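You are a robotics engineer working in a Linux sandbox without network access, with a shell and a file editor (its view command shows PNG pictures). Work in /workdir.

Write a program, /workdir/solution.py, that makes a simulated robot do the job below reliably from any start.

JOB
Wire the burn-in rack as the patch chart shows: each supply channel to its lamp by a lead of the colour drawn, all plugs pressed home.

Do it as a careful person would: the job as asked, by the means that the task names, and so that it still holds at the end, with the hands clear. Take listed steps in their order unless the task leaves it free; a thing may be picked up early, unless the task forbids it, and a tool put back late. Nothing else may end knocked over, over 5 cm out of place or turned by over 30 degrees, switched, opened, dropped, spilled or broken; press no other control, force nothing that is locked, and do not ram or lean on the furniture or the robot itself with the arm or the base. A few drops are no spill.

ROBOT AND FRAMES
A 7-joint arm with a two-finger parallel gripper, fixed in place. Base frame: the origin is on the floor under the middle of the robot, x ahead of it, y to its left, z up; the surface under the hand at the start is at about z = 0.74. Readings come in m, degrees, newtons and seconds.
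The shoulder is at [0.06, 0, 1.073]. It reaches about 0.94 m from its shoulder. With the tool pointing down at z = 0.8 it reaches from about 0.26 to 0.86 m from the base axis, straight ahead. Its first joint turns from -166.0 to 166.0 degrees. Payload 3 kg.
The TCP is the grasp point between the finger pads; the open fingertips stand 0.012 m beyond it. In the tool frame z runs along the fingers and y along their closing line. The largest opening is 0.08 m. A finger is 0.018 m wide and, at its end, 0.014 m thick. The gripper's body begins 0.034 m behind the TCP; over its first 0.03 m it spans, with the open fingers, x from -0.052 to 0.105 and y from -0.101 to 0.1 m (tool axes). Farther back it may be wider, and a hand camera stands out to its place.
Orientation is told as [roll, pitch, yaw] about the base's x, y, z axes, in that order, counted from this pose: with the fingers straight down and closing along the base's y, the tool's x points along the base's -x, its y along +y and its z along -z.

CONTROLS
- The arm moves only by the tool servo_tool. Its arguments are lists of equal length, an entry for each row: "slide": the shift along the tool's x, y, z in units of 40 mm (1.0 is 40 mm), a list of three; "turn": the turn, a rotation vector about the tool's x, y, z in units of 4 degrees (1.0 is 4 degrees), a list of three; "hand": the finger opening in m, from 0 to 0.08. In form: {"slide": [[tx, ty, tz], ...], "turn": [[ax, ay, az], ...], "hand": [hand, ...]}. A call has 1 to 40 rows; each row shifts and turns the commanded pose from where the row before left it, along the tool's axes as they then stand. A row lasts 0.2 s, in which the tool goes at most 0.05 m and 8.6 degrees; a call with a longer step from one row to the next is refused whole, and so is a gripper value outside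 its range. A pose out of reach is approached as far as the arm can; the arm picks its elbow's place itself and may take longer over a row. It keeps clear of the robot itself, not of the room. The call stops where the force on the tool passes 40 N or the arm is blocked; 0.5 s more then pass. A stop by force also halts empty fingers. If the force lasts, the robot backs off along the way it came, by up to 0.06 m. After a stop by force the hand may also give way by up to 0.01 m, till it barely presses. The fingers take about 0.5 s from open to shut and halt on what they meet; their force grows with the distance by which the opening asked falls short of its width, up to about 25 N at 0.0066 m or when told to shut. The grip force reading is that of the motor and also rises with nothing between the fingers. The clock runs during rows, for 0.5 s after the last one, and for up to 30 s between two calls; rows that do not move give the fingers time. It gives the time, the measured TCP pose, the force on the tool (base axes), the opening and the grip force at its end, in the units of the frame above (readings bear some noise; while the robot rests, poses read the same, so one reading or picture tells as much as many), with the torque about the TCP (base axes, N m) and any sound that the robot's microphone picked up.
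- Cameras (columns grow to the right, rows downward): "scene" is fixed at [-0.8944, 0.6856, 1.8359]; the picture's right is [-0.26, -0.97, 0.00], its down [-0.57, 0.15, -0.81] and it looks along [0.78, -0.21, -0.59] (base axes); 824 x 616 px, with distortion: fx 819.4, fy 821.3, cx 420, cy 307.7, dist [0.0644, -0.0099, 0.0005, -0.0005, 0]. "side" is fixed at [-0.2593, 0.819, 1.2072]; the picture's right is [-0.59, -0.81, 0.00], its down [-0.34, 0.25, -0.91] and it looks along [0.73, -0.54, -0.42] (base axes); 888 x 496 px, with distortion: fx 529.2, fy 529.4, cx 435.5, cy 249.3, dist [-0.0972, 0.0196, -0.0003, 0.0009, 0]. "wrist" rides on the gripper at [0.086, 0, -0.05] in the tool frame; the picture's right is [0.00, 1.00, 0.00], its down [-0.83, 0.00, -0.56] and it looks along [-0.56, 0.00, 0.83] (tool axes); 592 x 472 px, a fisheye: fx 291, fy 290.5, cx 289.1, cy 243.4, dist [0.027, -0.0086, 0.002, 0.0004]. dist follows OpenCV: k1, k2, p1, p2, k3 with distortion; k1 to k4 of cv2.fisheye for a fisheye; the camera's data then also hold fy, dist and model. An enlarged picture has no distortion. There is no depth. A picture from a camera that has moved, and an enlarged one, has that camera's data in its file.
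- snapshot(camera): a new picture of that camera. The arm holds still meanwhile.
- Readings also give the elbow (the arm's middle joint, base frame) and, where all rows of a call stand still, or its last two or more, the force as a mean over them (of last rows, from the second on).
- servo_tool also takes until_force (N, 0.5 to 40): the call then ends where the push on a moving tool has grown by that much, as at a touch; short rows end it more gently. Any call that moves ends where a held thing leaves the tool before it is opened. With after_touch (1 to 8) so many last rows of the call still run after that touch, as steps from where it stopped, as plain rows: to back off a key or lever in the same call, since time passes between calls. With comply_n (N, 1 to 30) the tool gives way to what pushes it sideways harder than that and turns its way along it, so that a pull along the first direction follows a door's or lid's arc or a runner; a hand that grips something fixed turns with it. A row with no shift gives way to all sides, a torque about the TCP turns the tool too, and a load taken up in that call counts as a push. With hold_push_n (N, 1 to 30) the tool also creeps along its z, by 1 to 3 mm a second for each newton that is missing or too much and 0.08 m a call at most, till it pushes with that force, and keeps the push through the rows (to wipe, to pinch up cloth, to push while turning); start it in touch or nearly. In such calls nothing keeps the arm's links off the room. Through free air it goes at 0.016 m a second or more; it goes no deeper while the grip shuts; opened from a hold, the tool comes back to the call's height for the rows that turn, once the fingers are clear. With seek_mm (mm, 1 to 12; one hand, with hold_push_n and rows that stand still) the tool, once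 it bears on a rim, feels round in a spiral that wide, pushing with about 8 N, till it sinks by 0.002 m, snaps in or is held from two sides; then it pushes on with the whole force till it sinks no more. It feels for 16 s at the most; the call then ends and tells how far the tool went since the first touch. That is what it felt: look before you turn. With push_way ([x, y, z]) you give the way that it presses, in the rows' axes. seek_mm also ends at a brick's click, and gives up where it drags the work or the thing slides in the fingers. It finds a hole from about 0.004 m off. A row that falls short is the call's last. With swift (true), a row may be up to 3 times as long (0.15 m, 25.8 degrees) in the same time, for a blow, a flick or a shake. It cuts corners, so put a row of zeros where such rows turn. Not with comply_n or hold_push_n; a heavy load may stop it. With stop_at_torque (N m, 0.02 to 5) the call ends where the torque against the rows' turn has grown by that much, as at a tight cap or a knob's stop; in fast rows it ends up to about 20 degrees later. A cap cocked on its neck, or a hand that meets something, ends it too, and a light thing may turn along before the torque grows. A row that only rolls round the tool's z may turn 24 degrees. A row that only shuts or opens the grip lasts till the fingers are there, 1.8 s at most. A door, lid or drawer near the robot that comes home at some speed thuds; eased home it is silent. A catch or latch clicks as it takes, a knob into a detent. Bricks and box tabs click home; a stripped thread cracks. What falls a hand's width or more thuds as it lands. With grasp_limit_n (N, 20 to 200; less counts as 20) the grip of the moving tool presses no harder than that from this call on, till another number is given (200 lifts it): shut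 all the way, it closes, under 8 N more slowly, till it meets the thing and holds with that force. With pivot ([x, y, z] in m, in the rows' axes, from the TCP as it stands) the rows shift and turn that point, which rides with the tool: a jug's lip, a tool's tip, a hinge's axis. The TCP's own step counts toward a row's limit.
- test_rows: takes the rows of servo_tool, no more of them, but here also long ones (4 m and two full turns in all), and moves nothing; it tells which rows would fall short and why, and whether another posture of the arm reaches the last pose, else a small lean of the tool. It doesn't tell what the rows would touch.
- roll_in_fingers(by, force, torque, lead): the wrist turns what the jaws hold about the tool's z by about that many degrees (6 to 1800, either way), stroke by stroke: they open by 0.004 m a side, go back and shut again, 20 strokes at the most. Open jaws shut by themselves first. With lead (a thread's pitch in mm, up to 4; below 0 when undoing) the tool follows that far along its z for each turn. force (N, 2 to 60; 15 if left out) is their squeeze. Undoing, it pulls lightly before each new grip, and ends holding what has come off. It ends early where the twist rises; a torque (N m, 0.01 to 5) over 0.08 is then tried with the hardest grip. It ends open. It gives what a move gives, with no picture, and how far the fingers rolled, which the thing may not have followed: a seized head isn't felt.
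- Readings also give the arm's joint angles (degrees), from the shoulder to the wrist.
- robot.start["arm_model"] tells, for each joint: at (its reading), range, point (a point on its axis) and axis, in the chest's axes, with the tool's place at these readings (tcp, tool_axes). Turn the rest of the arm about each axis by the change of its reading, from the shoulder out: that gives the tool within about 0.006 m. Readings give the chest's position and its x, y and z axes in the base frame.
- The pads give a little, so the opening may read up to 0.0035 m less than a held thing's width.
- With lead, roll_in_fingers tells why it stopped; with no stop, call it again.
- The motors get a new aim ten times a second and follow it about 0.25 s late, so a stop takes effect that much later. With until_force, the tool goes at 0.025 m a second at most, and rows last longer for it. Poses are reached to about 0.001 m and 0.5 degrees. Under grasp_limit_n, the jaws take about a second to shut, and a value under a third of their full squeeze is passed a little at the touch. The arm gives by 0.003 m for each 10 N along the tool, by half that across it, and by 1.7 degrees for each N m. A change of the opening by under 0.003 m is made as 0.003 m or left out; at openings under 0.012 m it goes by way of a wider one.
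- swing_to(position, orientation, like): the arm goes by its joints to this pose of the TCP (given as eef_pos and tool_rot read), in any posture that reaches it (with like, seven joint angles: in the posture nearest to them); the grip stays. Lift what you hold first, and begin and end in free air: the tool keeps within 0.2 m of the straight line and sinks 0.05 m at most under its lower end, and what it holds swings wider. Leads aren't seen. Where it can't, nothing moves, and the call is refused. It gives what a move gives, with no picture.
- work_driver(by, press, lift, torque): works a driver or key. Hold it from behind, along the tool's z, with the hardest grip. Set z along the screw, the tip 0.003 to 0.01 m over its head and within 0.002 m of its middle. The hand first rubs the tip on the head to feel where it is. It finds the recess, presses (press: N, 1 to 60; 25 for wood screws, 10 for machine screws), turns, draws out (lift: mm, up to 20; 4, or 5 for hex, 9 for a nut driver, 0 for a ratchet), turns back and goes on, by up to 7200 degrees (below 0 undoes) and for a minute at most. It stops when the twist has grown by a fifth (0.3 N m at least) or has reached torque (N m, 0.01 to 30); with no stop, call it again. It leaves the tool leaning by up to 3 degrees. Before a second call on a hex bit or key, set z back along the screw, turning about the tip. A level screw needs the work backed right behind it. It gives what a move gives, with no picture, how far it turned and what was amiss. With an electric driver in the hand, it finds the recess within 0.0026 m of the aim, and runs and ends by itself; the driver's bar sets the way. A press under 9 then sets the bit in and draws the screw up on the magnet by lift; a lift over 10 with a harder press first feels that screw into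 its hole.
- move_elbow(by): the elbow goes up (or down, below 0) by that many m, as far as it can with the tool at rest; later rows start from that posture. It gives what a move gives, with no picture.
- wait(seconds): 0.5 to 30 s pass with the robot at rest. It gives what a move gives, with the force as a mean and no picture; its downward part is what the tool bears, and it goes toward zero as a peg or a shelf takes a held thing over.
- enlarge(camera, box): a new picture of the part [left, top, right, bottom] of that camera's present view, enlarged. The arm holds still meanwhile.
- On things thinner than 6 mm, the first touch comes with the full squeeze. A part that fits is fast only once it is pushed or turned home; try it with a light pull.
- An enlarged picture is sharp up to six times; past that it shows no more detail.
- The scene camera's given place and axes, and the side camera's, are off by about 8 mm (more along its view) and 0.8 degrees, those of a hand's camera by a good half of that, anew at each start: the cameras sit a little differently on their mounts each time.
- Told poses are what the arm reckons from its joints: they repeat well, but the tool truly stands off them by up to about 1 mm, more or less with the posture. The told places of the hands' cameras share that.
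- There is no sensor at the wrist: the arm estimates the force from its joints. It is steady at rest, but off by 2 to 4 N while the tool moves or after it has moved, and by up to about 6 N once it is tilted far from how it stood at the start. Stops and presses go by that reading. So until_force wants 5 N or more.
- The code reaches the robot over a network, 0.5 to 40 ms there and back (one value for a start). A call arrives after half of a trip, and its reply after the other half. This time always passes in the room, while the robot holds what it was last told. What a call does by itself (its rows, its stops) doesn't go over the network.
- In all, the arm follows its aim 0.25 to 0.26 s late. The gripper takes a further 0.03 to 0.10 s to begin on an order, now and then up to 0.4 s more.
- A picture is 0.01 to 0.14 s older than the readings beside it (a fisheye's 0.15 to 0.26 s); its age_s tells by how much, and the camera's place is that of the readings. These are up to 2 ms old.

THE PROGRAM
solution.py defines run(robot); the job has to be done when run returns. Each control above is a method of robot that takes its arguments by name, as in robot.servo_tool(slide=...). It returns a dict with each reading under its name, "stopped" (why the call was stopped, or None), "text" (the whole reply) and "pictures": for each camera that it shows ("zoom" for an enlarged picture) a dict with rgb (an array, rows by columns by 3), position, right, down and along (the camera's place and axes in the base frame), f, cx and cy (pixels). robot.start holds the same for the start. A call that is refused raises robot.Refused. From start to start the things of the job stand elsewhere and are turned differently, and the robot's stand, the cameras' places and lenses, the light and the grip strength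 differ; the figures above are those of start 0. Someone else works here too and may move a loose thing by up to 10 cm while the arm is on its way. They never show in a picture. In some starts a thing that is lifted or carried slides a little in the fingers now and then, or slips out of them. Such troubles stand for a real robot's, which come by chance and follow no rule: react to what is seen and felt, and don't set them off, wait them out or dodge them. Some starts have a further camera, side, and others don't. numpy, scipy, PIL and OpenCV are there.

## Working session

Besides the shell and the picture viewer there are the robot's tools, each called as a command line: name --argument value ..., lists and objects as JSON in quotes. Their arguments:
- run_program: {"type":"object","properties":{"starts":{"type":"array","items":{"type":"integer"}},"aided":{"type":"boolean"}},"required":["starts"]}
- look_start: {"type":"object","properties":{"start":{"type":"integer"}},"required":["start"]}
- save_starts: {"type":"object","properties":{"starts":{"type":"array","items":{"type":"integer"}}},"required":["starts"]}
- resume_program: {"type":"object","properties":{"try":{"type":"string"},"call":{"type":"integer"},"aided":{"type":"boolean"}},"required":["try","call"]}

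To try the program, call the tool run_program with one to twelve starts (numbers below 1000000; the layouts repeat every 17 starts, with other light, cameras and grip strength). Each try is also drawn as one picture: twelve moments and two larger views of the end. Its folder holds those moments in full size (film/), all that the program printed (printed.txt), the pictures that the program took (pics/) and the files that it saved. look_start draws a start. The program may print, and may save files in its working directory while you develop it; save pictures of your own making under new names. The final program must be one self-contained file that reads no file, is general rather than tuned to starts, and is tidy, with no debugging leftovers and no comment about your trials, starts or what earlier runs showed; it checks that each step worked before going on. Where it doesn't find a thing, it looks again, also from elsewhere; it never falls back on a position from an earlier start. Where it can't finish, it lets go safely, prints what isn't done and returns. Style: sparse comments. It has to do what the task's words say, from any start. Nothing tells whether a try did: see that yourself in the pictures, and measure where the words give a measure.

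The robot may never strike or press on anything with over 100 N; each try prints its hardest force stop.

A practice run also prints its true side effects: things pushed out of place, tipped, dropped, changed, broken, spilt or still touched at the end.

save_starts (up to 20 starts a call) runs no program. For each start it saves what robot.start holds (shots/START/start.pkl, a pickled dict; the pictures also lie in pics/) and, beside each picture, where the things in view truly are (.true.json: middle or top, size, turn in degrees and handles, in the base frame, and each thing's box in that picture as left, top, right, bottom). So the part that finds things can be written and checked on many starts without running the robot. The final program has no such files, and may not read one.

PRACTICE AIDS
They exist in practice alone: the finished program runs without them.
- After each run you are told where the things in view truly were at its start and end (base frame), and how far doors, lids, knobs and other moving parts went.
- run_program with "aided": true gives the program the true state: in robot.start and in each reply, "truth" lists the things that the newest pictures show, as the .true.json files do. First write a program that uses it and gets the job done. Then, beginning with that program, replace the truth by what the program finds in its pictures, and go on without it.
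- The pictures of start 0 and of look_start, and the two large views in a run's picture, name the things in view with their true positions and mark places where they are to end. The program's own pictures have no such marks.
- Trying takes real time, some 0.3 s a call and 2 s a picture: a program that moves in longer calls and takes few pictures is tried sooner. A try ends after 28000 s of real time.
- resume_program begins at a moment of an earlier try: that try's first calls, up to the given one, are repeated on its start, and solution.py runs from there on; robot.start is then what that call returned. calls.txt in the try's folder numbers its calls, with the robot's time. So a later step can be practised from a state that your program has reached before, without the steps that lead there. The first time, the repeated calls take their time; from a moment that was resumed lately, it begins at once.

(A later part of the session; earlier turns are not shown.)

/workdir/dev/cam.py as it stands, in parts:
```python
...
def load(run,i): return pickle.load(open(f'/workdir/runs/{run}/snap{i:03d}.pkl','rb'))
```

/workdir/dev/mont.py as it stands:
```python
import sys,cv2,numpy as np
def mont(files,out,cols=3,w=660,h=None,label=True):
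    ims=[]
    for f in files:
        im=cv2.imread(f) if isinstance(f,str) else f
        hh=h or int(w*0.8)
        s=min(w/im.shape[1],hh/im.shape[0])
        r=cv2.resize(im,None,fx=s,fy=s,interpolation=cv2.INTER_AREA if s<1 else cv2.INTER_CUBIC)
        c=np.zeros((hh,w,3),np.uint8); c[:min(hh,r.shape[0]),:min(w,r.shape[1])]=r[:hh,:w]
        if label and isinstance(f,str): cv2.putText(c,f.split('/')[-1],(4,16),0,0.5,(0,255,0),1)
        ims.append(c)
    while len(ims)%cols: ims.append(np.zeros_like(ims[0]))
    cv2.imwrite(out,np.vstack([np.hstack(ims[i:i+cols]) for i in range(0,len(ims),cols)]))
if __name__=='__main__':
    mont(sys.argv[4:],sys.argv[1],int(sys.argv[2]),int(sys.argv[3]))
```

View /workdir/view/a.png

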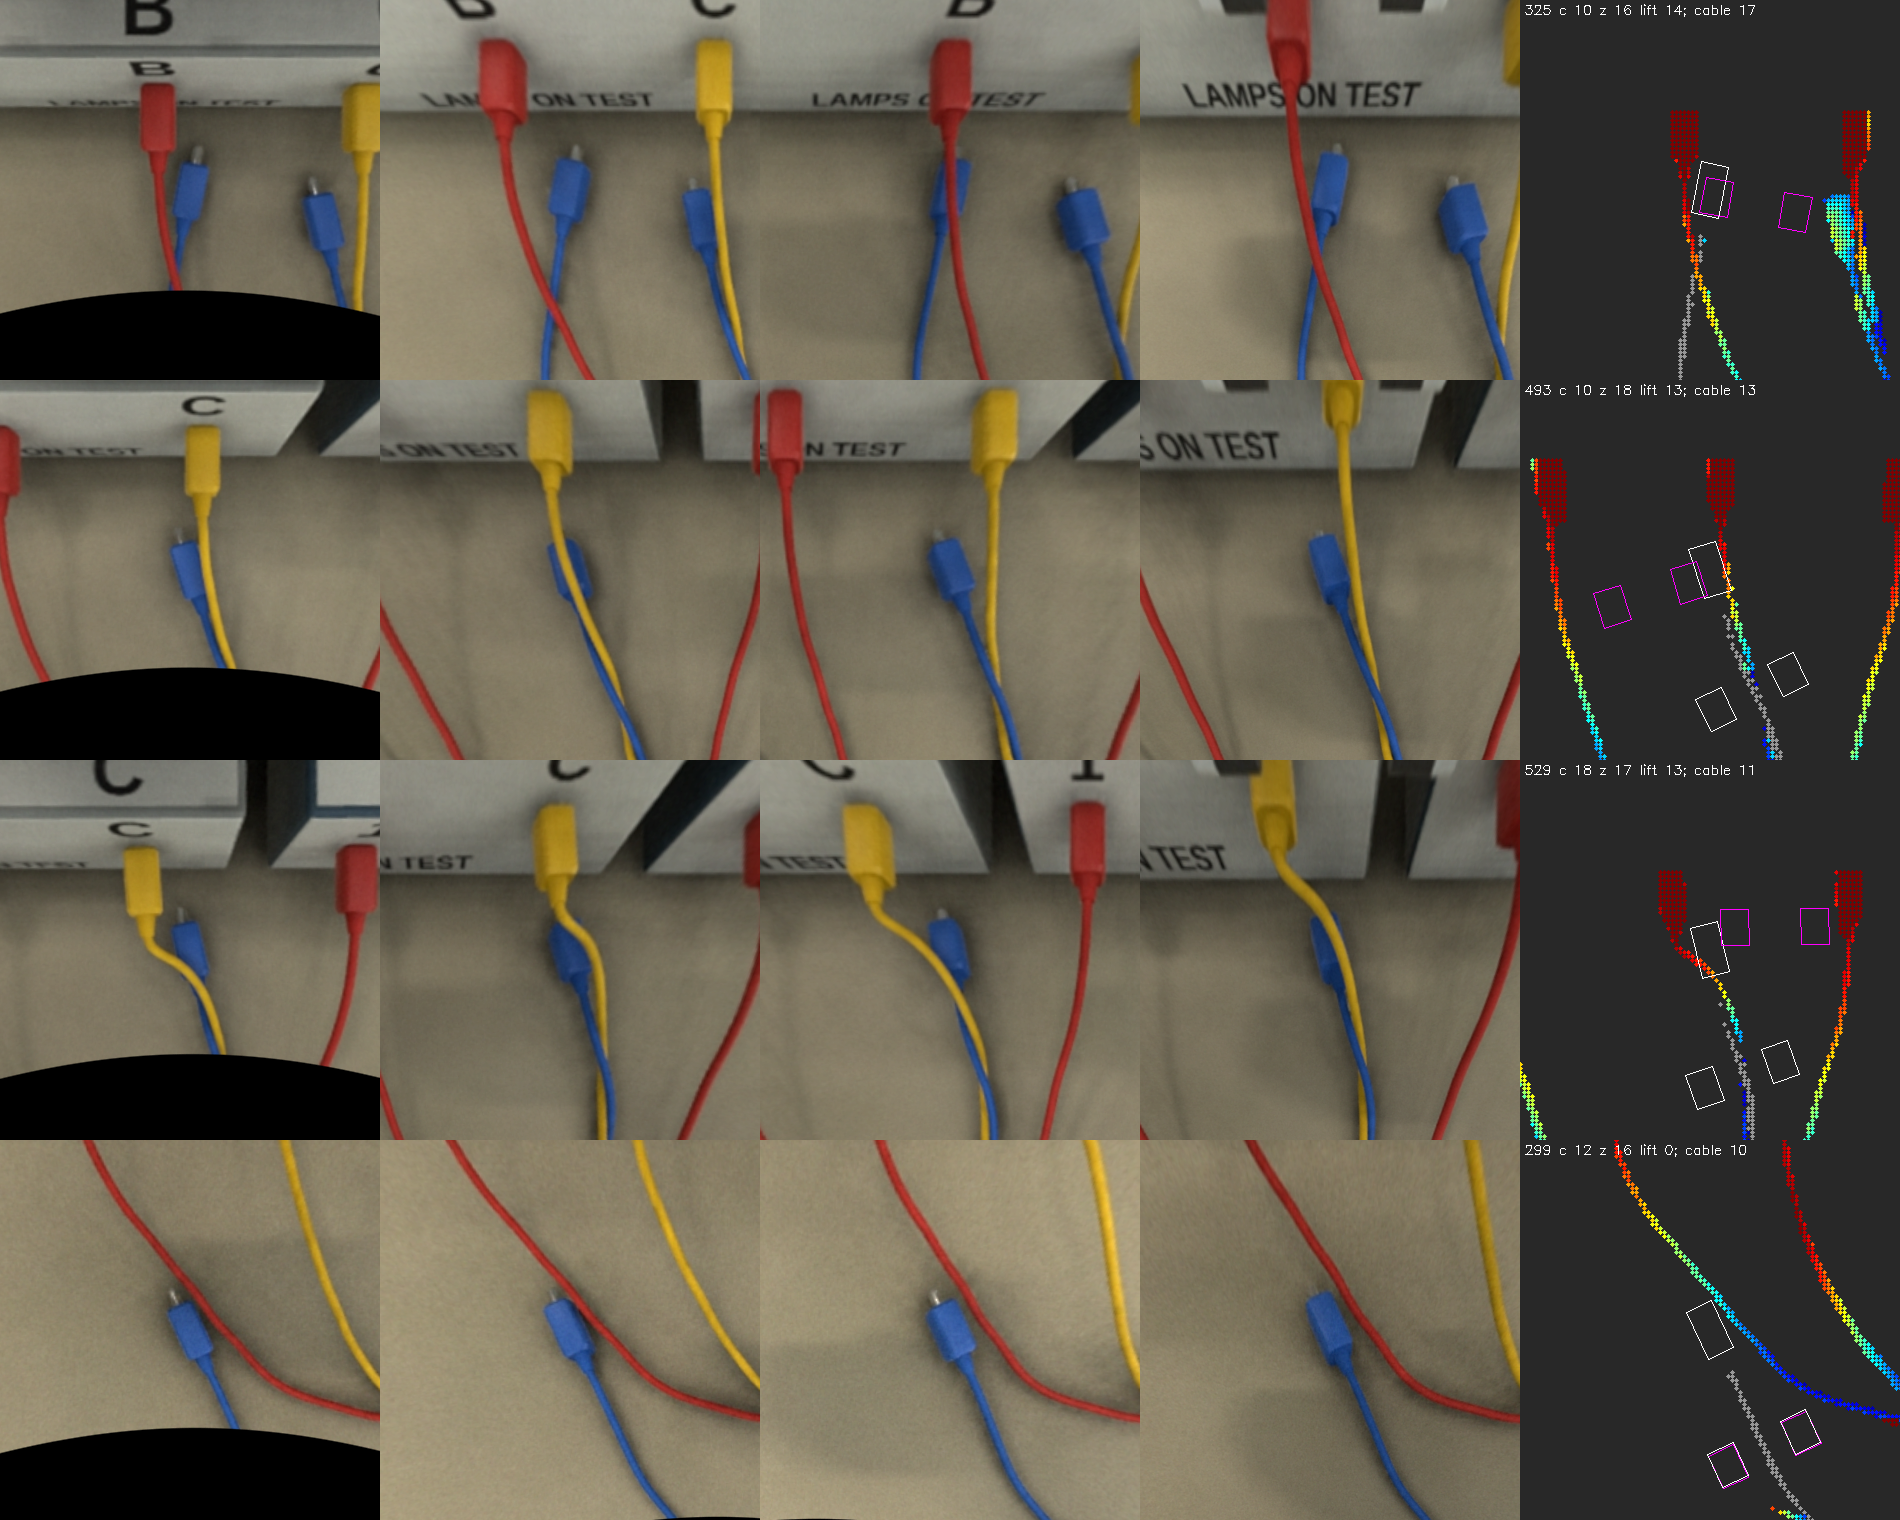

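```bash
cd /workdir; ls runs/010_start60/pics | tail -8; cat runs/010_start60/printed.txt; python3 dev/mont.py view/a.png 3 620 $(ls runs/010_start60/pics/*.png | sort -V | tail -7 | tr '\n' ' ') runs/010_start60/film/11_1509s.png; grep -n -A12 'inspect 493' runs/010_start60/log.txt | cut -c1-200;  grep -n -A14 'inspect 551' runs/010_start60/log.txt | cut -c1-200
```

```text
899_zoom.json
899_zoom.png
901_zoom.json
901_zoom.png
903_zoom.json
903_zoom.png
905_zoom.json
905_zoom.png
steps 30 time 1508.5 undone 0
508:  inspect 493 [-57.9  200.47   8.98] yaw 17 pitch -7 [0.91, 0.19, 0.89, 0.91] 
509-  grasp [-60.74 199.58  17.86] slide [-9.54 30.55 12.58] cost 10.3 clutter 2826
510-  #494 t=835/1396 to [-74.9 228.7  72. ] err [ 0.1  0.  -0.3] yaw 17 F [ 0. -2. -1.] gap 26.4 J 61 29 0 123 1 20 -2  
511-  #495 t=837/1398 to [-70.3 230.1  30.4] err [0.6 0.4 0.2] yaw 17 F [ 0. -2.  0.] gap 26.4 J 61 35 0 120 0 17 -2  
512-  #496 t=840/1403 to [-60.7 199.6  30.4] err [-0.7  0.1  0.7] yaw 17 F [-2.  2.  0.] gap 25.8 J 57 35 0 120 1 17 -5  
513-  #497 t=841/1407 to [-60.7 199.6  17.9] err [-1.2  0.1  9.7] yaw 17 F [-3. -0.  3.] gap 25.9 J 57 35 0 120 1 17 -5  FAILED stopped in row 3: the force on the tool changed by as much as was asked;
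514-  #498 t=842/1409 to [-61.9 199.7  28.2] err [ 0.2 -0.4 -0.6] yaw 18 F [-1.  0.  0.] gap 26.1 J 57 35 0 120 0 17 -5  
515-  #499 t=843/1412 to [-61.9 199.7  28.2] err [ 0.3 -0.4 -0.3] yaw 18 F [-1.  1. -0.] gap 29.8 J 57 35 0 120 0 17 -5  
516-  #500 t=845/1415 to [-66.5 197.8  82. ] err [ 0.4 -0.6 -0.7] yaw 18 F [ 1. -1. -2.] gap 30.1 J 57 27 0 123 0 22 -5  
517-  #501 t=846/1416 to [-70.  197.2 150. ] err [ 0.7 -0.6  0.2] yaw -0 F [ 0. -1. -1.] gap 30.1 J 61 19 -4 123 1 32 12  
518-  #502 t=848/1417 to [-115  220  270] err [ 0.4 -0.7 -0.1] yaw -0 F [ 0. -2. -1.] gap 30.1 J 61 11 -1 110 4 72 13  
519-  #504 t=850/1420 to [-115    0  270] err [ 0.5 -0.5 -0.4] yaw -0 F [-0. -1. -1.] gap 30.1 J 47 9 -9 113 0 72 -7  
520-  #506 t=852/1422 to [-115 -220  270] err [ 0.2 -0.5 -1.1] yaw 0 F [-0. -2.  0.] gap 30.1 J 35 20 -20 99 0 74 -28  
563:  inspect 551 [-56.61 218.45  10.2 ] yaw 45 pitch -13 [0.88, 0.9, 0.93, 0.95] 
564-  grasp [-58.69 216.39  19.38] slide [0. 0. 0.] cost inf clutter 2221
565-  ASIDE [-60.39 -49.12  14.04] yaw 25 slide [0. 0. 0.] cost 20.3 to [-100.    217.66    7.  ]
566-  #552 t=936/1542 to [-117.   169.3   72. ] err [-0.1  0.6  0. ] yaw 25 F [ 1. -1.  0.] gap 25.8 J 56 23 0 130 0 25 -13  
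567-  #553 t=939/1544 to [-117.   169.3   24.2] err [-0.5  0.5 -0.3] yaw 25 F [ 0. -2.  1.] gap 25.8 J 56 30 0 128 0 20 -13  
568-  #554 t=941/1548 to [-117.2  169.6   24.1] err [-0.1  0.1  0. ] yaw 25 F [-0. -1.  1.] gap 3.5 J 56 30 0 128 0 20 -13  
569-  #555 t=943/1554 to [-177.5  225.3   26.2] err [ 46.  -39.5   8.6] yaw 11 F [-0. -2. -0.] gap 3.4 J 61 28 -2 131 3 19 0 pop FAILED stopped in row 9: the force on the tool changed by as much as wa
570-  #556 t=945/1556 to [-131.4  185.8   34.8] err [0. 0. 0.] yaw 11 F [-0. -2.  0.] gap 26.4 J 61 28 -2 131 3 19 0  
571-  #557 t=946/1557 to [-131.8  185.8   82. ] err [ 0.1 -0.5 -0.4] yaw 11 F [ 1. -2. -1.] gap 26.4 J 61 21 -3 133 2 25 0  
572-  #558 t=947/1557 to [-131.7  185.3  150. ] err [-0.6 -0.4 -0.5] yaw -0 F [-0. -2. -1.] gap 26.4 J 64 10 -6 136 0 27 14  
573-  #559 t=949/1559 to [-115  220  270] err [-0.1  0.3  0. ] yaw -0 F [-1. -2. -1.] gap 26.4 J 63 11 -3 110 4 72 13  
574-  #561 t=951/1562 to [-115    0  270] err [-0.8  0.5  0.5] yaw -0 F [ 1. -2.  1.] gap 26.4 J 49 8 -11 114 0 71 -6  
575-  #563 t=953/1564 to [-115 -220  270] err [ 0.3  0.7 -0.3] yaw -0 F [-1. -1. -0.] gap 26.4 J 38 21 -22 99 0 74 -28  
576-STOCK 564
577-   red ['B-0.8 0.87', '1-1.2 0.81', '5-0.2 0.87', 'F+0.5 0.82'] [-58, 616, 616]
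```

View /workdir/view/a.png

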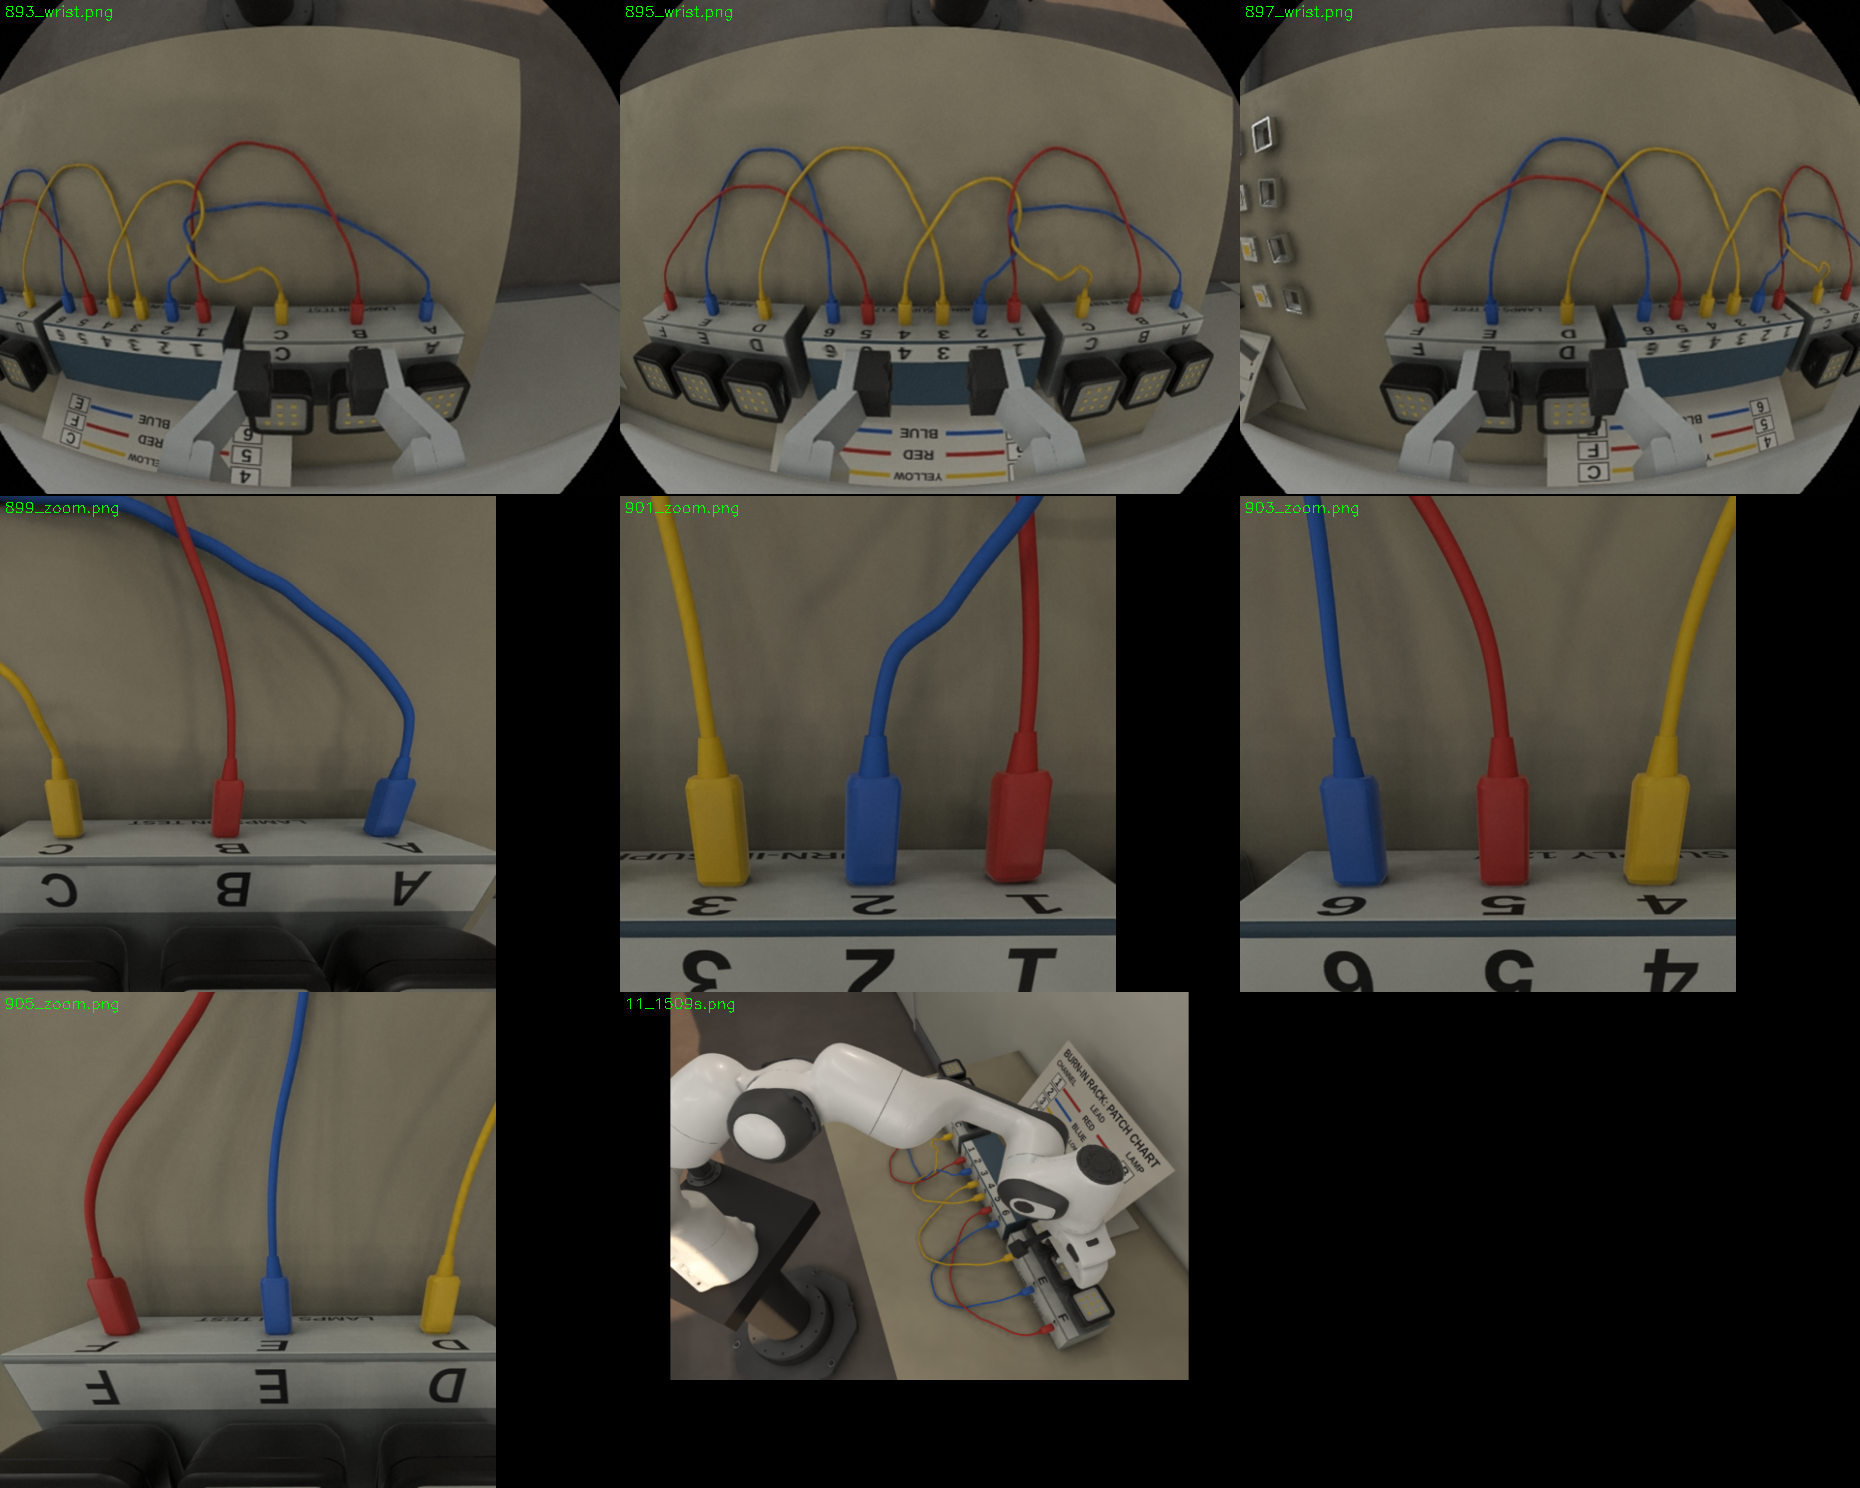

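```bash
cd /workdir; grep -h '^SEATS' runs/009*/log.txt runs/010*/log.txt | sed "s/ 0\.[0-9][0-9]'/'/g; s/ 1\.00'/'/g" | tr -d "',[]"; grep -B5 -A16 '^PRESS' runs/010_start54/log.txt runs/010_start55/log.txt | cut -d- -f2- | cut -c1-170
```

```text
SEATS 424 1+0.7 2+0.9 3+0.8 4+0.8 5+0.9 6+1.2 A+0.5 B+0.5 C+0.2 D-0.6 E+0.8 F+1.0
SEATS 399 1+0.9 2+0.8 3+0.8 4+0.9 5+0.9 6+0.9 A+0.8 B+0.7 C-0.1 D+0.2 E+0.6 F+0.5
SEATS 387 1+1.1 2+1.3 3+1.2 4+0.7 5+0.8 6+0.8 A+0.5 B+0.5 C+0.4 D+0.9 E+1.2 F+1.1
SEATS 446 1+0.9 2+1.0 3+0.9 4+0.9 5+0.9 6+1.1 A+0.8 B+0.6 C+0.7 D+0.4 E+0.9 F+0.8
SEATS 385 1+0.8 2+0.9 3+0.9 4+0.7 5+0.7 6+0.9 A-0.1 B+0.2 C+0.2 D+0.3 E+0.7 F+0.7
SEATS 844 1+0.3 2+1.1 3+1.1 4+0.9 5+1.1 6+1.3 A+0.0 B+0.0 C-0.3 D+0.5 E+1.0 F+0.9
  #149 t=245/463 to [-115 -220  270] err [-0.2  0.5 -0.1] yaw -0 F [ 1. -0.  1.] gap 26.2 J 26 24 -2 91 -4 77 -19  
STOCK 150
   red ['B-3.1 0.78', '1-0.5 0.85', '-83,-222,6/-39 0.90', '-44,-174,7/-39 0.84'] [-11, 616, 616]
   yellow ['-104,100,7/-70 0.83', '-118,-123,6/-11 0.79', '-105,-63,6/-11 0.79', '-109,11,7/-29 0.77'] [35, 606, 606]
   blue ['A-0.1 0.87', '2-0.0 0.85', '-169,-290,5/8 0.91', '-159,-351,5/8 0.88'] [46, 622, 622]
16.06 279.84  42.05]
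  #151 t=257/480 to [-61.1 280.  110.5] err [0.4 1.2 1.1] yaw -0 F [ 1. -0. -1.] gap 26.2 J 66 34 2 106 -14 26 35  
  #152 t=259/482 to [-26.4 280.   72. ] err [ 0.3 -0.   0.6] yaw -0 F [-0. -2.  1.] gap 26.2 J 64 43 2 97 -14 26 33  
  #153 t=260/483 to [-21.1 280.   50.5] err [0.2 0.5 0.1] yaw -0 F [ 1. -1.  4.] gap 26.2 J 65 47 1 94 -14 25 33  
  #154 t=262/485 to [-21.  280.2  50.6] err [ 0.2 -0.3  0.2] yaw -0 F [ 1. -3.  4.] gap 13.4 J 65 47 1 94 -14 25 33  
  #155 t=264/489 to [-12.2 280.   50.7] err [-5.   0.3  0. ] yaw -0 F [-14.  -4.   6.] gap 13.4 J 64 47 2 93 -14 26 33  
  #156 t=266/491 to [ -9.7 280.   50.7] err [-7.5  0.5  0. ] yaw -0 F [-23.  -7.   9.] gap 13.4 J 64 47 2 93 -14 27 32  
  #157 t=267/493 to [-14.6 280.   50.7] err [-2.6  0.4 -0.1] yaw -0 F [-7. -3.  4.] gap 13.4 J 64 47 1 93 -14 26 33  
  #158 t=269/495 to [-14.6 280.   50.7] err [-2.6  0.4  0. ] yaw -0 F [ 0. -0.  3.] gap 26.4 J 64 47 1 93 -14 26 33  
  #159 t=270/496 to [-22.4 280.4  82. ] err [ 2.3 -0.3 -0.2] yaw -0 F [ 1. -1.  0.] gap 26.4 J 64 43 2 95 -13 28 32  
  #160 t=271/497 to [-70.  280.1 150. ] err [-0.6 -0.2 -0.2] yaw 0 F [-1. -1.  2.] gap 26.4 J 61 31 7 102 -9 41 29  
  #161 t=273/499 to [-115  220  270] err [-0.5 -0.5 -0.1] yaw 0 F [ 0.  1. -0.] gap 26.4 J 53 22 10 95 0 76 19  
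  #163 t=275/502 to [-115    0  270] err [ 0.7 -0.4 -0.5] yaw 0 F [-0.  1.  1.] gap 26.4 J 39 16 3 103 -1 75 0  
  #165 t=277/506 to [-115 -220  270] err [ 0.4 -0.9 -1.4] yaw 0 F [-1.  1.  1.] gap 26.4 J 26 24 -3 91 -4 77 -20  
STOCK 166
   red ['B-0.4 0.89', '1-0.4 0.87', '-83,-222,6/-39 0.88', '-44,-175,6/-38 0.85'] [-10, 616, 616]
   yellow ['-104,100,7/-70 0.84', '-105,-63,7/-11 0.81', '-118,-123,6/-11 0.80', '-109,10,7/-29 0.78'] [21, 606, 606]
-
  #316 t=533/907 to [-115  220  270] err [-0.8 -0.2 -0.1] yaw 0 F [-2. -1. -0.] gap 26.2 J 19 1 37 124 2 69 10  
STOCK 317
   red ['B-0.3 0.81', '1-0.7 0.85', '5-0.9 0.86', 'F-1.1 0.80'] [-61, 616, 616]
   yellow ['C-0.8 0.81', '3-0.9 0.82', '4-0.9 0.80', 'D-3.1 0.66'] [-49, 44, 341]
   blue ['6-0.6 0.86', 'E-0.8 0.87', '-57,236,7/-3 0.76', '-60,174,7/-3 0.68'] [13, 616, 616]
16.14 -194.86   41.73]
  #318 t=542/922 to [ -61.1 -195.   110.5] err [-1.1  0.3  0.2] yaw -0 F [-0. -0.  2.] gap 26.2 J -8 28 21 122 -5 19 -30  
  #319 t=544/923 to [ -26.5 -195.    72. ] err [-0.6 -0.4 -0.2] yaw -0 F [-2. -1.  2.] gap 26.2 J -3 36 17 114 -8 18 -27  
  #320 t=546/924 to [ -21.1 -195.    50.5] err [ 0.5 -0.5 -0. ] yaw -0 F [-1. -1.  1.] gap 26.2 J -1 39 16 112 -9 17 -26  
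  #321 t=547/926 to [ -20.9 -195.3   50.5] err [ 0.3 -0.5  0.1] yaw -0 F [-1. -3.  1.] gap 13.4 J -1 39 16 112 -9 17 -26  
  #322 t=550/929 to [ -12.  -195.    50.6] err [-6.7 -0.6  0.4] yaw -0 F [-17.  -0.   4.] gap 13.2 J -1 40 16 111 -9 18 -26  
  #323 t=551/931 to [  -9.5 -195.    50.6] err [-9.1 -0.7  0.5] yaw -0 F [-26.   1.   6.] gap 13.2 J -1 40 16 111 -9 19 -25  
  #324 t=552/933 to [ -15.2 -195.    50.6] err [-3.4 -0.7  0.3] yaw -0 F [-11.  -2.   3.] gap 13.2 J -1 40 16 111 -9 18 -25  
  #325 t=554/936 to [ -15.2 -195.    50.6] err [-3.6 -0.7  0.4] yaw -0 F [-1. -1.  1.] gap 26.4 J -1 39 16 111 -9 18 -25  
  #326 t=556/937 to [ -23.8 -195.6   82. ] err [3.  0.8 0.1] yaw 0 F [-0. -0.  1.] gap 26.4 J -3 35 18 113 -8 20 -27  
  #327 t=557/938 to [ -70.  -194.8  150. ] err [0.1 0.1 0.1] yaw 0 F [1. 1. 3.] gap 26.4 J -4 23 18 118 -7 34 -27  
  #328 t=558/939 to [-115 -220  270] err [-0.7  0.7 -0.2] yaw 0 F [ 0.  0. -1.] gap 26.4 J -2 16 16 104 -12 72 -26  
  #330 t=560/943 to [-115    0  270] err [-0.5 -0.6  0.1] yaw 0 F [-0.  1. -0.] gap 26.4 J 7 1 25 123 -4 69 -10  
  #332 t=563/947 to [-115  220  270] err [-0.2  0.6 -0.2] yaw 0 F [-1. -1. -1.] gap 26.4 J 19 1 36 123 2 69 10  
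STOCK 333
   red ['B-0.2 0.82', '1-0.6 0.84', '5-0.8 0.85', 'F-0.9 0.79'] [-63, 616, 616]
   yellow ['C-0.8 0.77', '3-0.9 0.81', '4-0.9 0.80', 'D-1.5 0.74'] [-48, 46, 340]
```

```bash
cd /workdir; ls shots | tr '\n' ' '; ls shots/1; python3 - <<'E'
import json,glob
f=glob.glob('/workdir/shots/11/**/*scene*.true.json',recursive=True)[0]
t=json.load(open(f)); 
t=t if isinstance(t,list) else t.get('things',t)
for x in t: print({k:v for k,v in x.items() if k!='box'})
E
```

```text
0 1 10 11 12 13 14 15 16 17 18 19 2 20 21 22 23 24 25 26 27 28 29 3 30 31 32 33 34 35 36 4 5 6 7 8 9 pics
start.pkl
{'name': 'red patch lead', 'centre': [0.125, 0.635, 0.743], 'corners': [[0.072, 0.573, 0.742], [0.23, 0.658, 0.747], [0.2, 0.712, 0.747], [0.047, 0.628, 0.742]], 'top_z': 0.747}
{'name': 'red plug', 'centre': [0.218, 0.722, 0.747], 'size': [0.014, 0.014, 0.046], 'yaw': -61.0, 'tilt': 90, 'foot_top_z': [0.74, 0.754]}
{'name': 'red plug', 'centre': [0.248, 0.668, 0.747], 'size': [0.014, 0.014, 0.046], 'yaw': -61.0, 'tilt': 90, 'foot_top_z': [0.74, 0.754]}
{'name': 'blue patch lead', 'centre': [0.225, 0.512, 0.743], 'corners': [[0.178, 0.446, 0.742], [0.328, 0.544, 0.747], [0.293, 0.596, 0.747], [0.148, 0.498, 0.742]], 'top_z': 0.747}
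{'name': 'blue plug', 'centre': [0.311, 0.607, 0.747], 'size': [0.014, 0.014, 0.046], 'yaw': -56.0, 'tilt': 90, 'foot_top_z': [0.74, 0.754]}
{'name': 'blue plug', 'centre': [0.345, 0.556, 0.747], 'size': [0.014, 0.014, 0.046], 'yaw': -56.0, 'tilt': 90, 'foot_top_z': [0.74, 0.754]}
{'name': 'yellow patch lead', 'centre': [0.336, 0.379, 0.743], 'corners': [[0.272, 0.334, 0.742], [0.321, 0.299, 0.742], [0.417, 0.45, 0.747], [0.364, 0.483, 0.747]], 'top_z': 0.747}
{'name': 'yellow plug', 'centre': [0.375, 0.501, 0.747], 'size': [0.014, 0.014, 0.046], 'yaw': -32.0, 'tilt': 90, 'foot_top_z': [0.74, 0.754]}
{'name': 'yellow plug', 'centre': [0.427, 0.468, 0.747], 'size': [0.014, 0.014, 0.046], 'yaw': -32.0, 'tilt': 90, 'foot_top_z': [0.74, 0.754]}
{'name': 'yellow patch lead', 'centre': [0.47, 0.276, 0.743], 'corners': [[0.408, 0.228, 0.742], [0.459, 0.196, 0.742], [0.546, 0.352, 0.747], [0.491, 0.382, 0.747]], 'top_z': 0.747}
{'name': 'yellow plug', 'centre': [0.501, 0.4, 0.747], 'size': [0.014, 0.014, 0.046], 'yaw': -28.0, 'tilt': 90, 'foot_top_z': [0.74, 0.754]}
{'name': 'yellow plug', 'centre': [0.556, 0.371, 0.747], 'size': [0.014, 0.014, 0.046], 'yaw': -28.0, 'tilt': 90, 'foot_top_z': [0.74, 0.754]}
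{'name': 'red patch lead', 'centre': [0.516, 0.188, 0.744], 'corners': [[0.446, 0.154, 0.742], [0.482, 0.111, 0.744], [0.605, 0.246, 0.747], [0.563, 0.285, 0.747]], 'top_z': 0.747}
{'name': 'red plug', 'centre': [0.576, 0.301, 0.747], 'size': [0.014, 0.014, 0.046], 'yaw': -39.0, 'tilt': 90, 'foot_top_z': [0.74, 0.754]}
{'name': 'red plug', 'centre': [0.62, 0.26, 0.747], 'size': [0.014, 0.014, 0.046], 'yaw': -46.0, 'tilt': 90, 'foot_top_z': [0.74, 0.754]}
{'name': 'blue patch lead', 'centre': [0.587, 0.157, 0.743], 'corners': [[0.539, 0.092, 0.742], [0.69, 0.188, 0.747], [0.657, 0.239, 0.747], [0.51, 0.145, 0.742]], 'top_z': 0.747}
```

```bash
cd /workdir; sed -n '/^CONNECT red.* B try 1/,/^PRESS/p' runs/010_start54/log.txt | grep -v 'to \[-115' | cut -c1-150; grep -h "yellow \[" runs/010_start55/log.txt runs/010_start54/log.txt| cut -c1-100
```

```text
CONNECT red [-72.26 398.09   6.74] B try 1
  #64 t=106/187 to [ 12.7 398.1 160. ] err [ 0.1 -0.1 -0.3] yaw -0 F [-0. -0.  0.] gap 26.6 J 69 64 9 42 -9 73 31  
  #66 t=107/190 to [-37.3 328.1 140. ] err [ 0.4 -0.5 -0.1] yaw -0 F [1. 1. 1.] gap 26.6 J 62 43 10 82 -8 54 30  
  #68 t=109/194 to [-37.3 468.1 140. ] err [-0.5  0.3 -0.2] yaw -0 F [ 1. -1.  2.] gap 26.6 J 74 62 10 49 -10 69 38  
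  #70 t=111/197 to [-72.3 398.1  80. ] err [ 0.3 -0.3  0. ] yaw 0 F [ 0. -0.  1.] gap 26.6 J 70 47 8 87 -13 41 40  
  inspect 71 [-72.25 398.36   7.34] yaw 45 pitch 1 [0.89, 0.95, 0.85, 0.89] 
  grasp [-74.39 396.26  15.81] slide [0. 0. 0.] cost 6.0 clutter 186
  #72 t=114/201 to [-86.8 388.6  72. ] err [ 0.5  0.2 -0.3] yaw 32 F [-0.  2.  1.] gap 26.6 J 62 44 14 99 -22 24 14  
  #73 t=117/204 to [-74.4 396.3  15.8] err [ 0.4 -0.2  0.7] yaw 32 F [ 1. -1.  3.] gap 26.6 J 64 52 12 92 -23 21 14  
  #74 t=119/207 to [-74.2 396.2  16.2] err [ 0.2 -0.1  0.5] yaw 32 F [ 1. -0.  2.] gap 13.4 J 64 52 12 92 -23 21 14  
  #75 t=120/211 to [-74.4 396.3  72. ] err [-0.4  0.2 -0.2] yaw 32 F [-1.  1. -2.] gap 13.4 J 62 46 14 95 -22 25 13  
  #76 t=124/222 to [-39.6 280.   72. ] err [-0.3 -0.1  0.2] yaw 0 F [ 1. -1. -0.] gap 13.4 J 63 42 3 100 -17 25 35  
  #77 t=125/225 to [-39.6 280.   51.3] err [-0.2 -0.2 -0.4] yaw 0 F [1. 0. 1.] gap 13.4 J 64 44 2 99 -18 23 36  
   held [-0.26  0.    9.69] -> [-0.65  0.45  9.28] pitch 0.1 -> -0.2 [0.89] 
  #79 t=127/230 to [-28.9 280.   50.8] err [ 0.2 -0.2  0.4] yaw 0 F [ 0. -0.  1.] gap 13.4 J 63 46 3 97 -17 24 35  
  #80 t=129/235 to [-19.9 280.   50.8] err [-2.  -0.   0.5] yaw 0 F [-8. -1.  3.] gap 13.4 J 63 47 3 95 -17 25 35  
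   depth 4.0 F [-8.13 -1.49  3.4 ]
  #81 t=131/240 to [-10.4 280.   50.8] err [-5.9  0.1  0.7] yaw -0 F [-20.  -5.   6.] gap 13.4 J 63 47 3 93 -17 26 35 snap 
  #82 t=132/242 to [-14.7 280.   50.8] err [-1.7  0.1  0.6] yaw -0 F [-8. -2.  3.] gap 13.4 J 63 47 3 93 -17 26 35  
  OUTCOME home
  #83 t=134/244 to [-14.7 280.   50.8] err [-1.7 -0.   0.6] yaw 0 F [0. 0. 0.] gap 26.4 J 63 47 3 94 -17 25 35  
  #84 t=136/246 to [-21.7 280.   82. ] err [ 1.  -0.1 -1.2] yaw 0 F [ 1.  0. -0.] gap 26.4 J 63 43 3 96 -17 27 34  
  #85 t=137/247 to [-70.  279.9 150. ] err [0.3 0.1 0.4] yaw 0 F [ 2. -2.  1.] gap 26.4 J 59 32 9 102 -10 41 30  
STOCK 91
   red ['B-0.4 0.90', '1-0.6 0.88', '-83,-222,7/-39 0.88', '-44,-174,7/-39 0.83'] [-24, 616, 616]
   yellow ['-111,72,7/2 0.82', '-118,-123,7/-12 0.82', '-109,10,7/0 0.82', '-106,-63,6/-11 0.79'] [6, 479, 605]
   blue ['-124,233,7/31 0.91', '-94,179,7/28 0.90', '-169,-290,6/9 0.89', '-159,-351,6/8 0.88'] [14, 621, 621]
CONNECT blue [-94.09 179.35   7.45] 2 try 1
  #92 t=155/274 to [ -9.1 179.4 160. ] err [ 0.3 -0.1 -0.2] yaw 0 F [ 0. -3.  1.] gap 26.4 J 52 37 7 90 -6 53 16  
  #94 t=156/277 to [-59.1 109.4 140. ] err [-0.8  0.3 -0.6] yaw 0 F [-0.  0.  1.] gap 26.4 J 46 29 7 107 -5 43 11  
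  #96 t=158/281 to [-59.1 249.4 140. ] err [ 0.3 -0.   0.2] yaw -0 F [-0. -2.  1.] gap 26.4 J 56 34 9 98 -7 47 24  
  #98 t=160/284 to [-94.1 179.4  80. ] err [-0.1  0.7  0.2] yaw 0 F [1. 1. 3.] gap 26.4 J 53 31 6 116 -10 26 23  
  inspect 99 [-93.67 179.95   6.94] yaw 28 pitch 1 [0.88, 0.94, 0.93, 0.92] 
  grasp [-96.31 178.52  15.5 ] slide [0. 0. 0.] cost 0.0 clutter 2649
  #100 t=162/288 to [-109.2  171.6   72. ] err [0.3 0.6 0. ] yaw 28 F [-0.  1.  2.] gap 26.4 J 42 31 15 124 -16 11 -2  
  #101 t=166/290 to [-96.3 178.5  15.5] err [-0.   0.4 -0.6] yaw 29 F [1. 1. 1.] gap 26.4 J 46 40 11 118 -18 7 -1  
  #102 t=167/293 to [-96.3 178.7  15.2] err [-0.   0.2 -0.3] yaw 29 F [1. 1. 1.] gap 13.4 J 46 40 11 118 -18 7 -1  
  #103 t=169/298 to [-96.3 178.5  72. ] err [ 0.3 -0.3 -0.4] yaw 28 F [-1.  2. -0.] gap 13.4 J 42 33 15 121 -16 13 -3  
  #104 t=172/310 to [-39.8  63.   72. ] err [ 0.3  0.2 -1.1] yaw 0 F [-1. -1.  0.] gap 13.4 J 43 35 4 113 -11 16 12  
  #105 t=174/313 to [-39.8  63.   50. ] err [ 0.2 -0.2 -0.3] yaw 0 F [-0.  0.  0.] gap 13.4 J 44 38 4 112 -11 14 12  
   held [-0.72 -0.    8.46] -> [-0.53  0.3   7.74] pitch -0.1 -> -0.9 [0.87] 
  #107 t=175/320 to [-28.5  63.   49.3] err [ 0.7 -0.3 -0.6] yaw 0 F [-1.  2. -0.] gap 13.4 J 44 40 3 110 -11 14 13  
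  #108 t=176/323 to [-28.5  63.   49.3] err [-0.2  0.   0.4] yaw -0 F [-0.  2. -0.] gap 13.4 J 44 39 3 111 -11 14 12  
  #109 t=178/329 to [-19.5  63.   49.3] err [-1.9 -0.1  0.3] yaw -0 F [-7.  1.  5.] gap 13.4 J 44 40 4 109 -11 15 12  
   depth 4.1 F [-7.21  1.41  5.  ]
  #110 t=181/335 to [-10.   63.   49.3] err [-5.6 -0.2  0.7] yaw 0 F [-20.  -1.   6.] gap 13.4 J 44 41 4 107 -11 17 12 snap 
  #111 t=182/337 to [-14.3  63.   49.3] err [-1.4 -0.3  0.6] yaw 0 F [-6. -1.  3.] gap 13.4 J 44 41 4 107 -11 16 12  
  OUTCOME home
  #112 t=184/339 to [-14.3  63.   49.3] err [-1.4 -0.3  0.5] yaw 0 F [-2. -0.  1.] gap 26.6 J 44 41 4 107 -11 16 12  
  #113 t=185/340 to [-21.5  62.7  82. ] err [ 0.9 -0.1  0.2] yaw 0 F [-0. -0.  1.] gap 26.6 J 43 36 5 110 -10 18 11  
  #114 t=186/342 to [-70.   62.6 150. ] err [ 0.2 -0.2 -0.3] yaw -0 F [ 1. -0.  1.] gap 26.6 J 40 24 8 115 -7 35 9  
STOCK 120
   red ['B-0.6 0.89', '1-0.6 0.86', '-83,-222,7/-39 0.88', '-44,-174,7/-39 0.87'] [-13, 616, 616]
   yellow ['-105,-63,6/-11 0.82', '-109,10,6/0 0.81', '-118,-123,7/-11 0.79', '-110,71,6/-4 0.56'] [29, 555, 605]
   blue ['2-0.3 0.85', '-169,-290,6/8 0.90', '-159,-351,6/8 0.88', '-125,233,7/30 0.45'] [25, 619, 619]
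CONNECT blue [-125.06  233.22    7.17] A try 1
  #121 t=205/369 to [-40.1 233.2 160. ] err [ 0.8 -0.6 -1.4] yaw 0 F [-1. -0.  2.] gap 26.6 J 53 35 11 94 -8 51 23  
  #123 t=206/373 to [-90.1 163.2 140. ] err [ 0.2  0.2 -0.3] yaw -0 F [ 1. -0.  3.] gap 26.6 J 48 26 11 112 -7 42 19  
  #125 t=208/376 to [-90.1 303.2 140. ] err [ 0.2 -0.3 -0.3] yaw 0 F [ 0. -1.  1.] gap 26.6 J 59 33 12 100 -9 47 31  
  #127 t=210/379 to [-125.1  233.2   80. ] err [-0.1  0.4 -0.2] yaw -0 F [0. 1. 2.] gap 26.6 J 56 30 8 118 -15 25 32  
  inspect 128 [-124.3   233.91    7.21] yaw 30 pitch 0 [0.7, 0.75, 0.79, 0.81] 
  grasp [-126.91  232.43   15.69] slide [-21.87  24.39  13.88] cost 10.5 clutter 543
  #129 t=213/383 to [-158.2  251.5   72. ] err [-0.   0.3 -0.4] yaw 30 F [1. 0. 1.] gap 26.6 J 51 29 14 128 -24 10 11  
  #130 t=215/385 to [-148.8  256.8   29.6] err [-0.3 -0.2  0.6] yaw 30 F [ 1. -1.  3.] gap 26.6 J 54 36 10 124 -26 6 13  
  #131 t=218/390 to [-126.9  232.4   29.6] err [ 0.4  0.3 -0.4] yaw 30 F [ 1. -2.  2.] gap 26.6 J 50 37 12 121 -25 8 9  
  #132 t=219/392 to [-126.9  232.4   15.7] err [0.8 0.1 0.5] yaw 30 F [ 1. -1.  4.] gap 26.6 J 51 39 10 120 -26 7 9  
  #133 t=221/394 to [-126.5  232.5   15.9] err [ 0.5 -0.   0.7] yaw 29 F [ 2. -1.  4.] gap 13.4 J 50 39 11 121 -26 6 9  
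  #134 t=222/400 to [-148.8  256.8   72. ] err [-0.1 -0.5 -0.9] yaw 29 F [0. 0. 0.] gap 13.4 J 51 30 14 126 -23 11 11  
  #135 t=226/415 to [-39.2 365.   72. ] err [-1.  -0.5 -0.2] yaw -0 F [-2. -2.  0.] gap 13.3 J 71 47 2 90 -16 30 41  
  #136 t=228/420 to [-39.2 365.   51.5] err [ 0.  -0.2 -0.5] yaw -0 F [-1. -3.  1.] gap 13.3 J 71 50 1 88 -16 29 41  
   held [0.24 0.   9.69] -> [0.56 0.59 9.27] pitch -0.0 -> -0.6 [0.85] 
  #138 t=229/426 to [-27.8 365.   51.1] err [-0.6  0.  -0.2] yaw -0 F [-1. -2.  2.] gap 13.3 J 71 51 1 86 -16 29 41  
  #139 t=231/433 to [-18.8 365.   51.1] err [-2.1 -0.   0.6] yaw 0 F [-9. -4.  4.] gap 13.3 J 71 52 2 84 -16 30 40  
   depth 3.9 F [-9.19 -3.54  3.9 ]
  #140 t=234/440 to [ -9.3 365.   51.1] err [-5.5 -0.3  0.5] yaw 0 F [-19.  -6.   6.] gap 13.3 J 70 53 2 82 -16 31 39 snap 
  #141 t=235/442 to [-13.3 365.   51.1] err [-1.7 -0.3  0.4] yaw 0 F [-6. -3.  4.] gap 13.3 J 70 53 2 82 -16 31 39  
  OUTCOME home
  #142 t=236/447 to [-13.3 365.   51.1] err [-2.1 -0.3  0.5] yaw 0 F [-2. -0.  2.] gap 26.2 J 70 53 2 83 -16 30 39  
  #143 t=238/450 to [-20.9 364.6  82. ] err [ 1.2  0.1 -0.6] yaw 0 F [ 0.  0. -1.] gap 26.6 J 70 49 2 85 -16 32 39  
  #144 t=239/452 to [-70.  364.6 150. ] err [ 1.4 -4.1 -5.6] yaw -0 F [ 1. -7. -9.] gap 27.5 J 67 38 8 91 -10 46 36  
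STOCK 150
   red ['B-3.1 0.78', '1-0.5 0.85', '-83,-222,6/-39 0.90', '-44,-174,7/-39 0.84'] [-11, 616, 616]
   yellow ['-104,100,7/-70 0.83', '-118,-123,6/-11 0.79', '-105,-63,6/-11 0.79', '-109,11,7/-29 0.77'] [35, 606, 606]
   blue ['A-0.1 0.87', '2-0.0 0.85', '-169,-290,5/8 0.91', '-159,-351,5/8 0.88'] [46, 622, 622]
PRESS B [-16.06 279.84  42.05]
   yellow ['-119,-51,7/16 0.81', '-111,-109,7/22 0.80', '-97,26,7/-16 0.77', '-80,85,7/-15 0.76'] [3
CONNECT yellow [-97.49  26.09   7.41] 4 try 1
   yellow ['4-0.9 0.81', '-111,-109,7/22 0.80', '-119,-51,7/16 0.78', '-80,85,7/-15 0.75'] [-2, 606,
CONNECT yellow [-80.64  85.27   7.7 ] C try 1
   yellow ['C-0.5 0.76', '4-0.5 0.79', '-110,-109,7/22 0.80', '-119,-51,7/16 0.78'] [-28, 608, 609]
   yellow ['C-0.8 0.82', '4-0.9 0.82', '-111,-109,7/23 0.81', '-119,-51,7/16 0.80'] [-24, 608, 609]
   yellow ['C-0.7 0.79', '4-0.7 0.80', '-111,-109,7/22 0.82', '-120,-51,7/16 0.79'] [-24, 608, 609]
CONNECT yellow [-120.01  -51.75    7.44] 3 try 1
   yellow ['C-0.7 0.80', '3-0.8 0.82', '4-0.9 0.81', '-107,-112,7/40 0.82'] [-23, 40, 339]
CONNECT yellow [-107.97 -112.69    7.71] D try 1
   yellow ['C-0.6 0.79', '3-0.7 0.81', '4-0.7 0.82', 'D-1.3 0.74'] [-53, 40, 340]
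   yellow ['C-0.5 0.76', '3-0.8 0.82', '4-0.6 0.82', 'D-1.1 0.75'] [-44, 49, 340]
   yellow ['C-0.7 0.78', '3-0.7 0.79', '4-0.8 0.80', 'D-1.2 0.76'] [-45, 322, 341]
   yellow ['C-0.6 0.77', '3-0.9 0.77', '4-0.8 0.79', 'D-1.5 0.76'] [-47, 323, 340]
   yellow ['C-0.8 0.81', '3-0.9 0.82', '4-0.9 0.80', 'D-3.1 0.66'] [-49, 44, 341]
   yellow ['C-0.8 0.77', '3-0.9 0.81', '4-0.9 0.80', 'D-1.5 0.74'] [-48, 46, 340]
   yellow ['C-1.6 0.78', '3-0.9 0.78', '4-0.7 0.81', 'D-1.5 0.74'] [-45, 47, 341]
   yellow ['C-1.6 0.75', '3-0.8 0.75', '4-0.7 0.80', 'D-1.3 0.68'] [-49, 321, 342]
   yellow ['-111,72,6/2 0.81', '-105,-63,6/-11 0.79', '-109,10,6/0 0.79', '-118,-123,6/-11 0.77'] [3
   yellow ['-109,10,6/0 0.82', '-106,-63,6/-11 0.82', '-111,72,7/2 0.82', '-118,-123,6/-11 0.78'] [5
   yellow ['-111,72,7/2 0.82', '-118,-123,7/-12 0.82', '-109,10,7/0 0.82', '-106,-63,6/-11 0.79'] [6
   yellow ['-105,-63,6/-11 0.82', '-109,10,6/0 0.81', '-118,-123,7/-11 0.79', '-110,71,6/-4 0.56'] [
   yellow ['-104,100,7/-70 0.83', '-118,-123,6/-11 0.79', '-105,-63,6/-11 0.79', '-109,11,7/-29 0.77
   yellow ['-104,100,7/-70 0.84', '-105,-63,7/-11 0.81', '-118,-123,6/-11 0.80', '-109,10,7/-29 0.78
CONNECT yellow [-109.31   10.75    7.34] 4 try 1
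   yellow ['4-0.4 0.84', '-100,101,8/-77 0.84', '-105,-63,6/-11 0.79', '-118,-123,6/-12 0.76'] [23, 
CONNECT yellow [-100.92  101.66    8.  ] C try 1
   yellow ['4-0.5 0.83', '-105,-63,6/-11 0.81', '-118,-123,7/-11 0.79', '-61,129,8/-37 0.41'] [29, 6
CONNECT yellow [-61.5  129.22   8.44] C try 2
   yellow ['C-0.8 0.80', '4-0.4 0.86', '-105,-63,7/-11 0.82', '-118,-123,7/-11 0.79'] [-32, 609, 609
CONNECT yellow [-118.05 -123.55    7.07] D try 1
   yellow ['C-0.7 0.83', '4-0.4 0.83', 'D-0.6 0.84', '-103,-63,6/9 0.81'] [-32, 609, 610]
CONNECT yellow [-103.99  -63.18    6.97] 3 try 1
   yellow ['C-0.7 0.81', '3-0.2 0.82', '4-0.3 0.83', 'D-0.5 0.82'] [-64, 30, 342]
   yellow ['C-0.7 0.83', '3-0.3 0.83', '4-0.4 0.84', 'D-0.5 0.83'] [-59, 35, 341]
   yellow ['C-0.8 0.83', '3-0.3 0.83', '4-0.6 0.84', 'D-0.5 0.82'] [-58, 34, 341]
   yellow ['C-0.8 0.83', '3-0.4 0.83', '4-0.5 0.83', 'D-1.6 0.80'] [-57, 35, 339]
   yellow ['C-0.8 0.81', '3-0.4 0.84', '4-0.6 0.81', 'D-1.5 0.78'] [-57, 35, 341]
```

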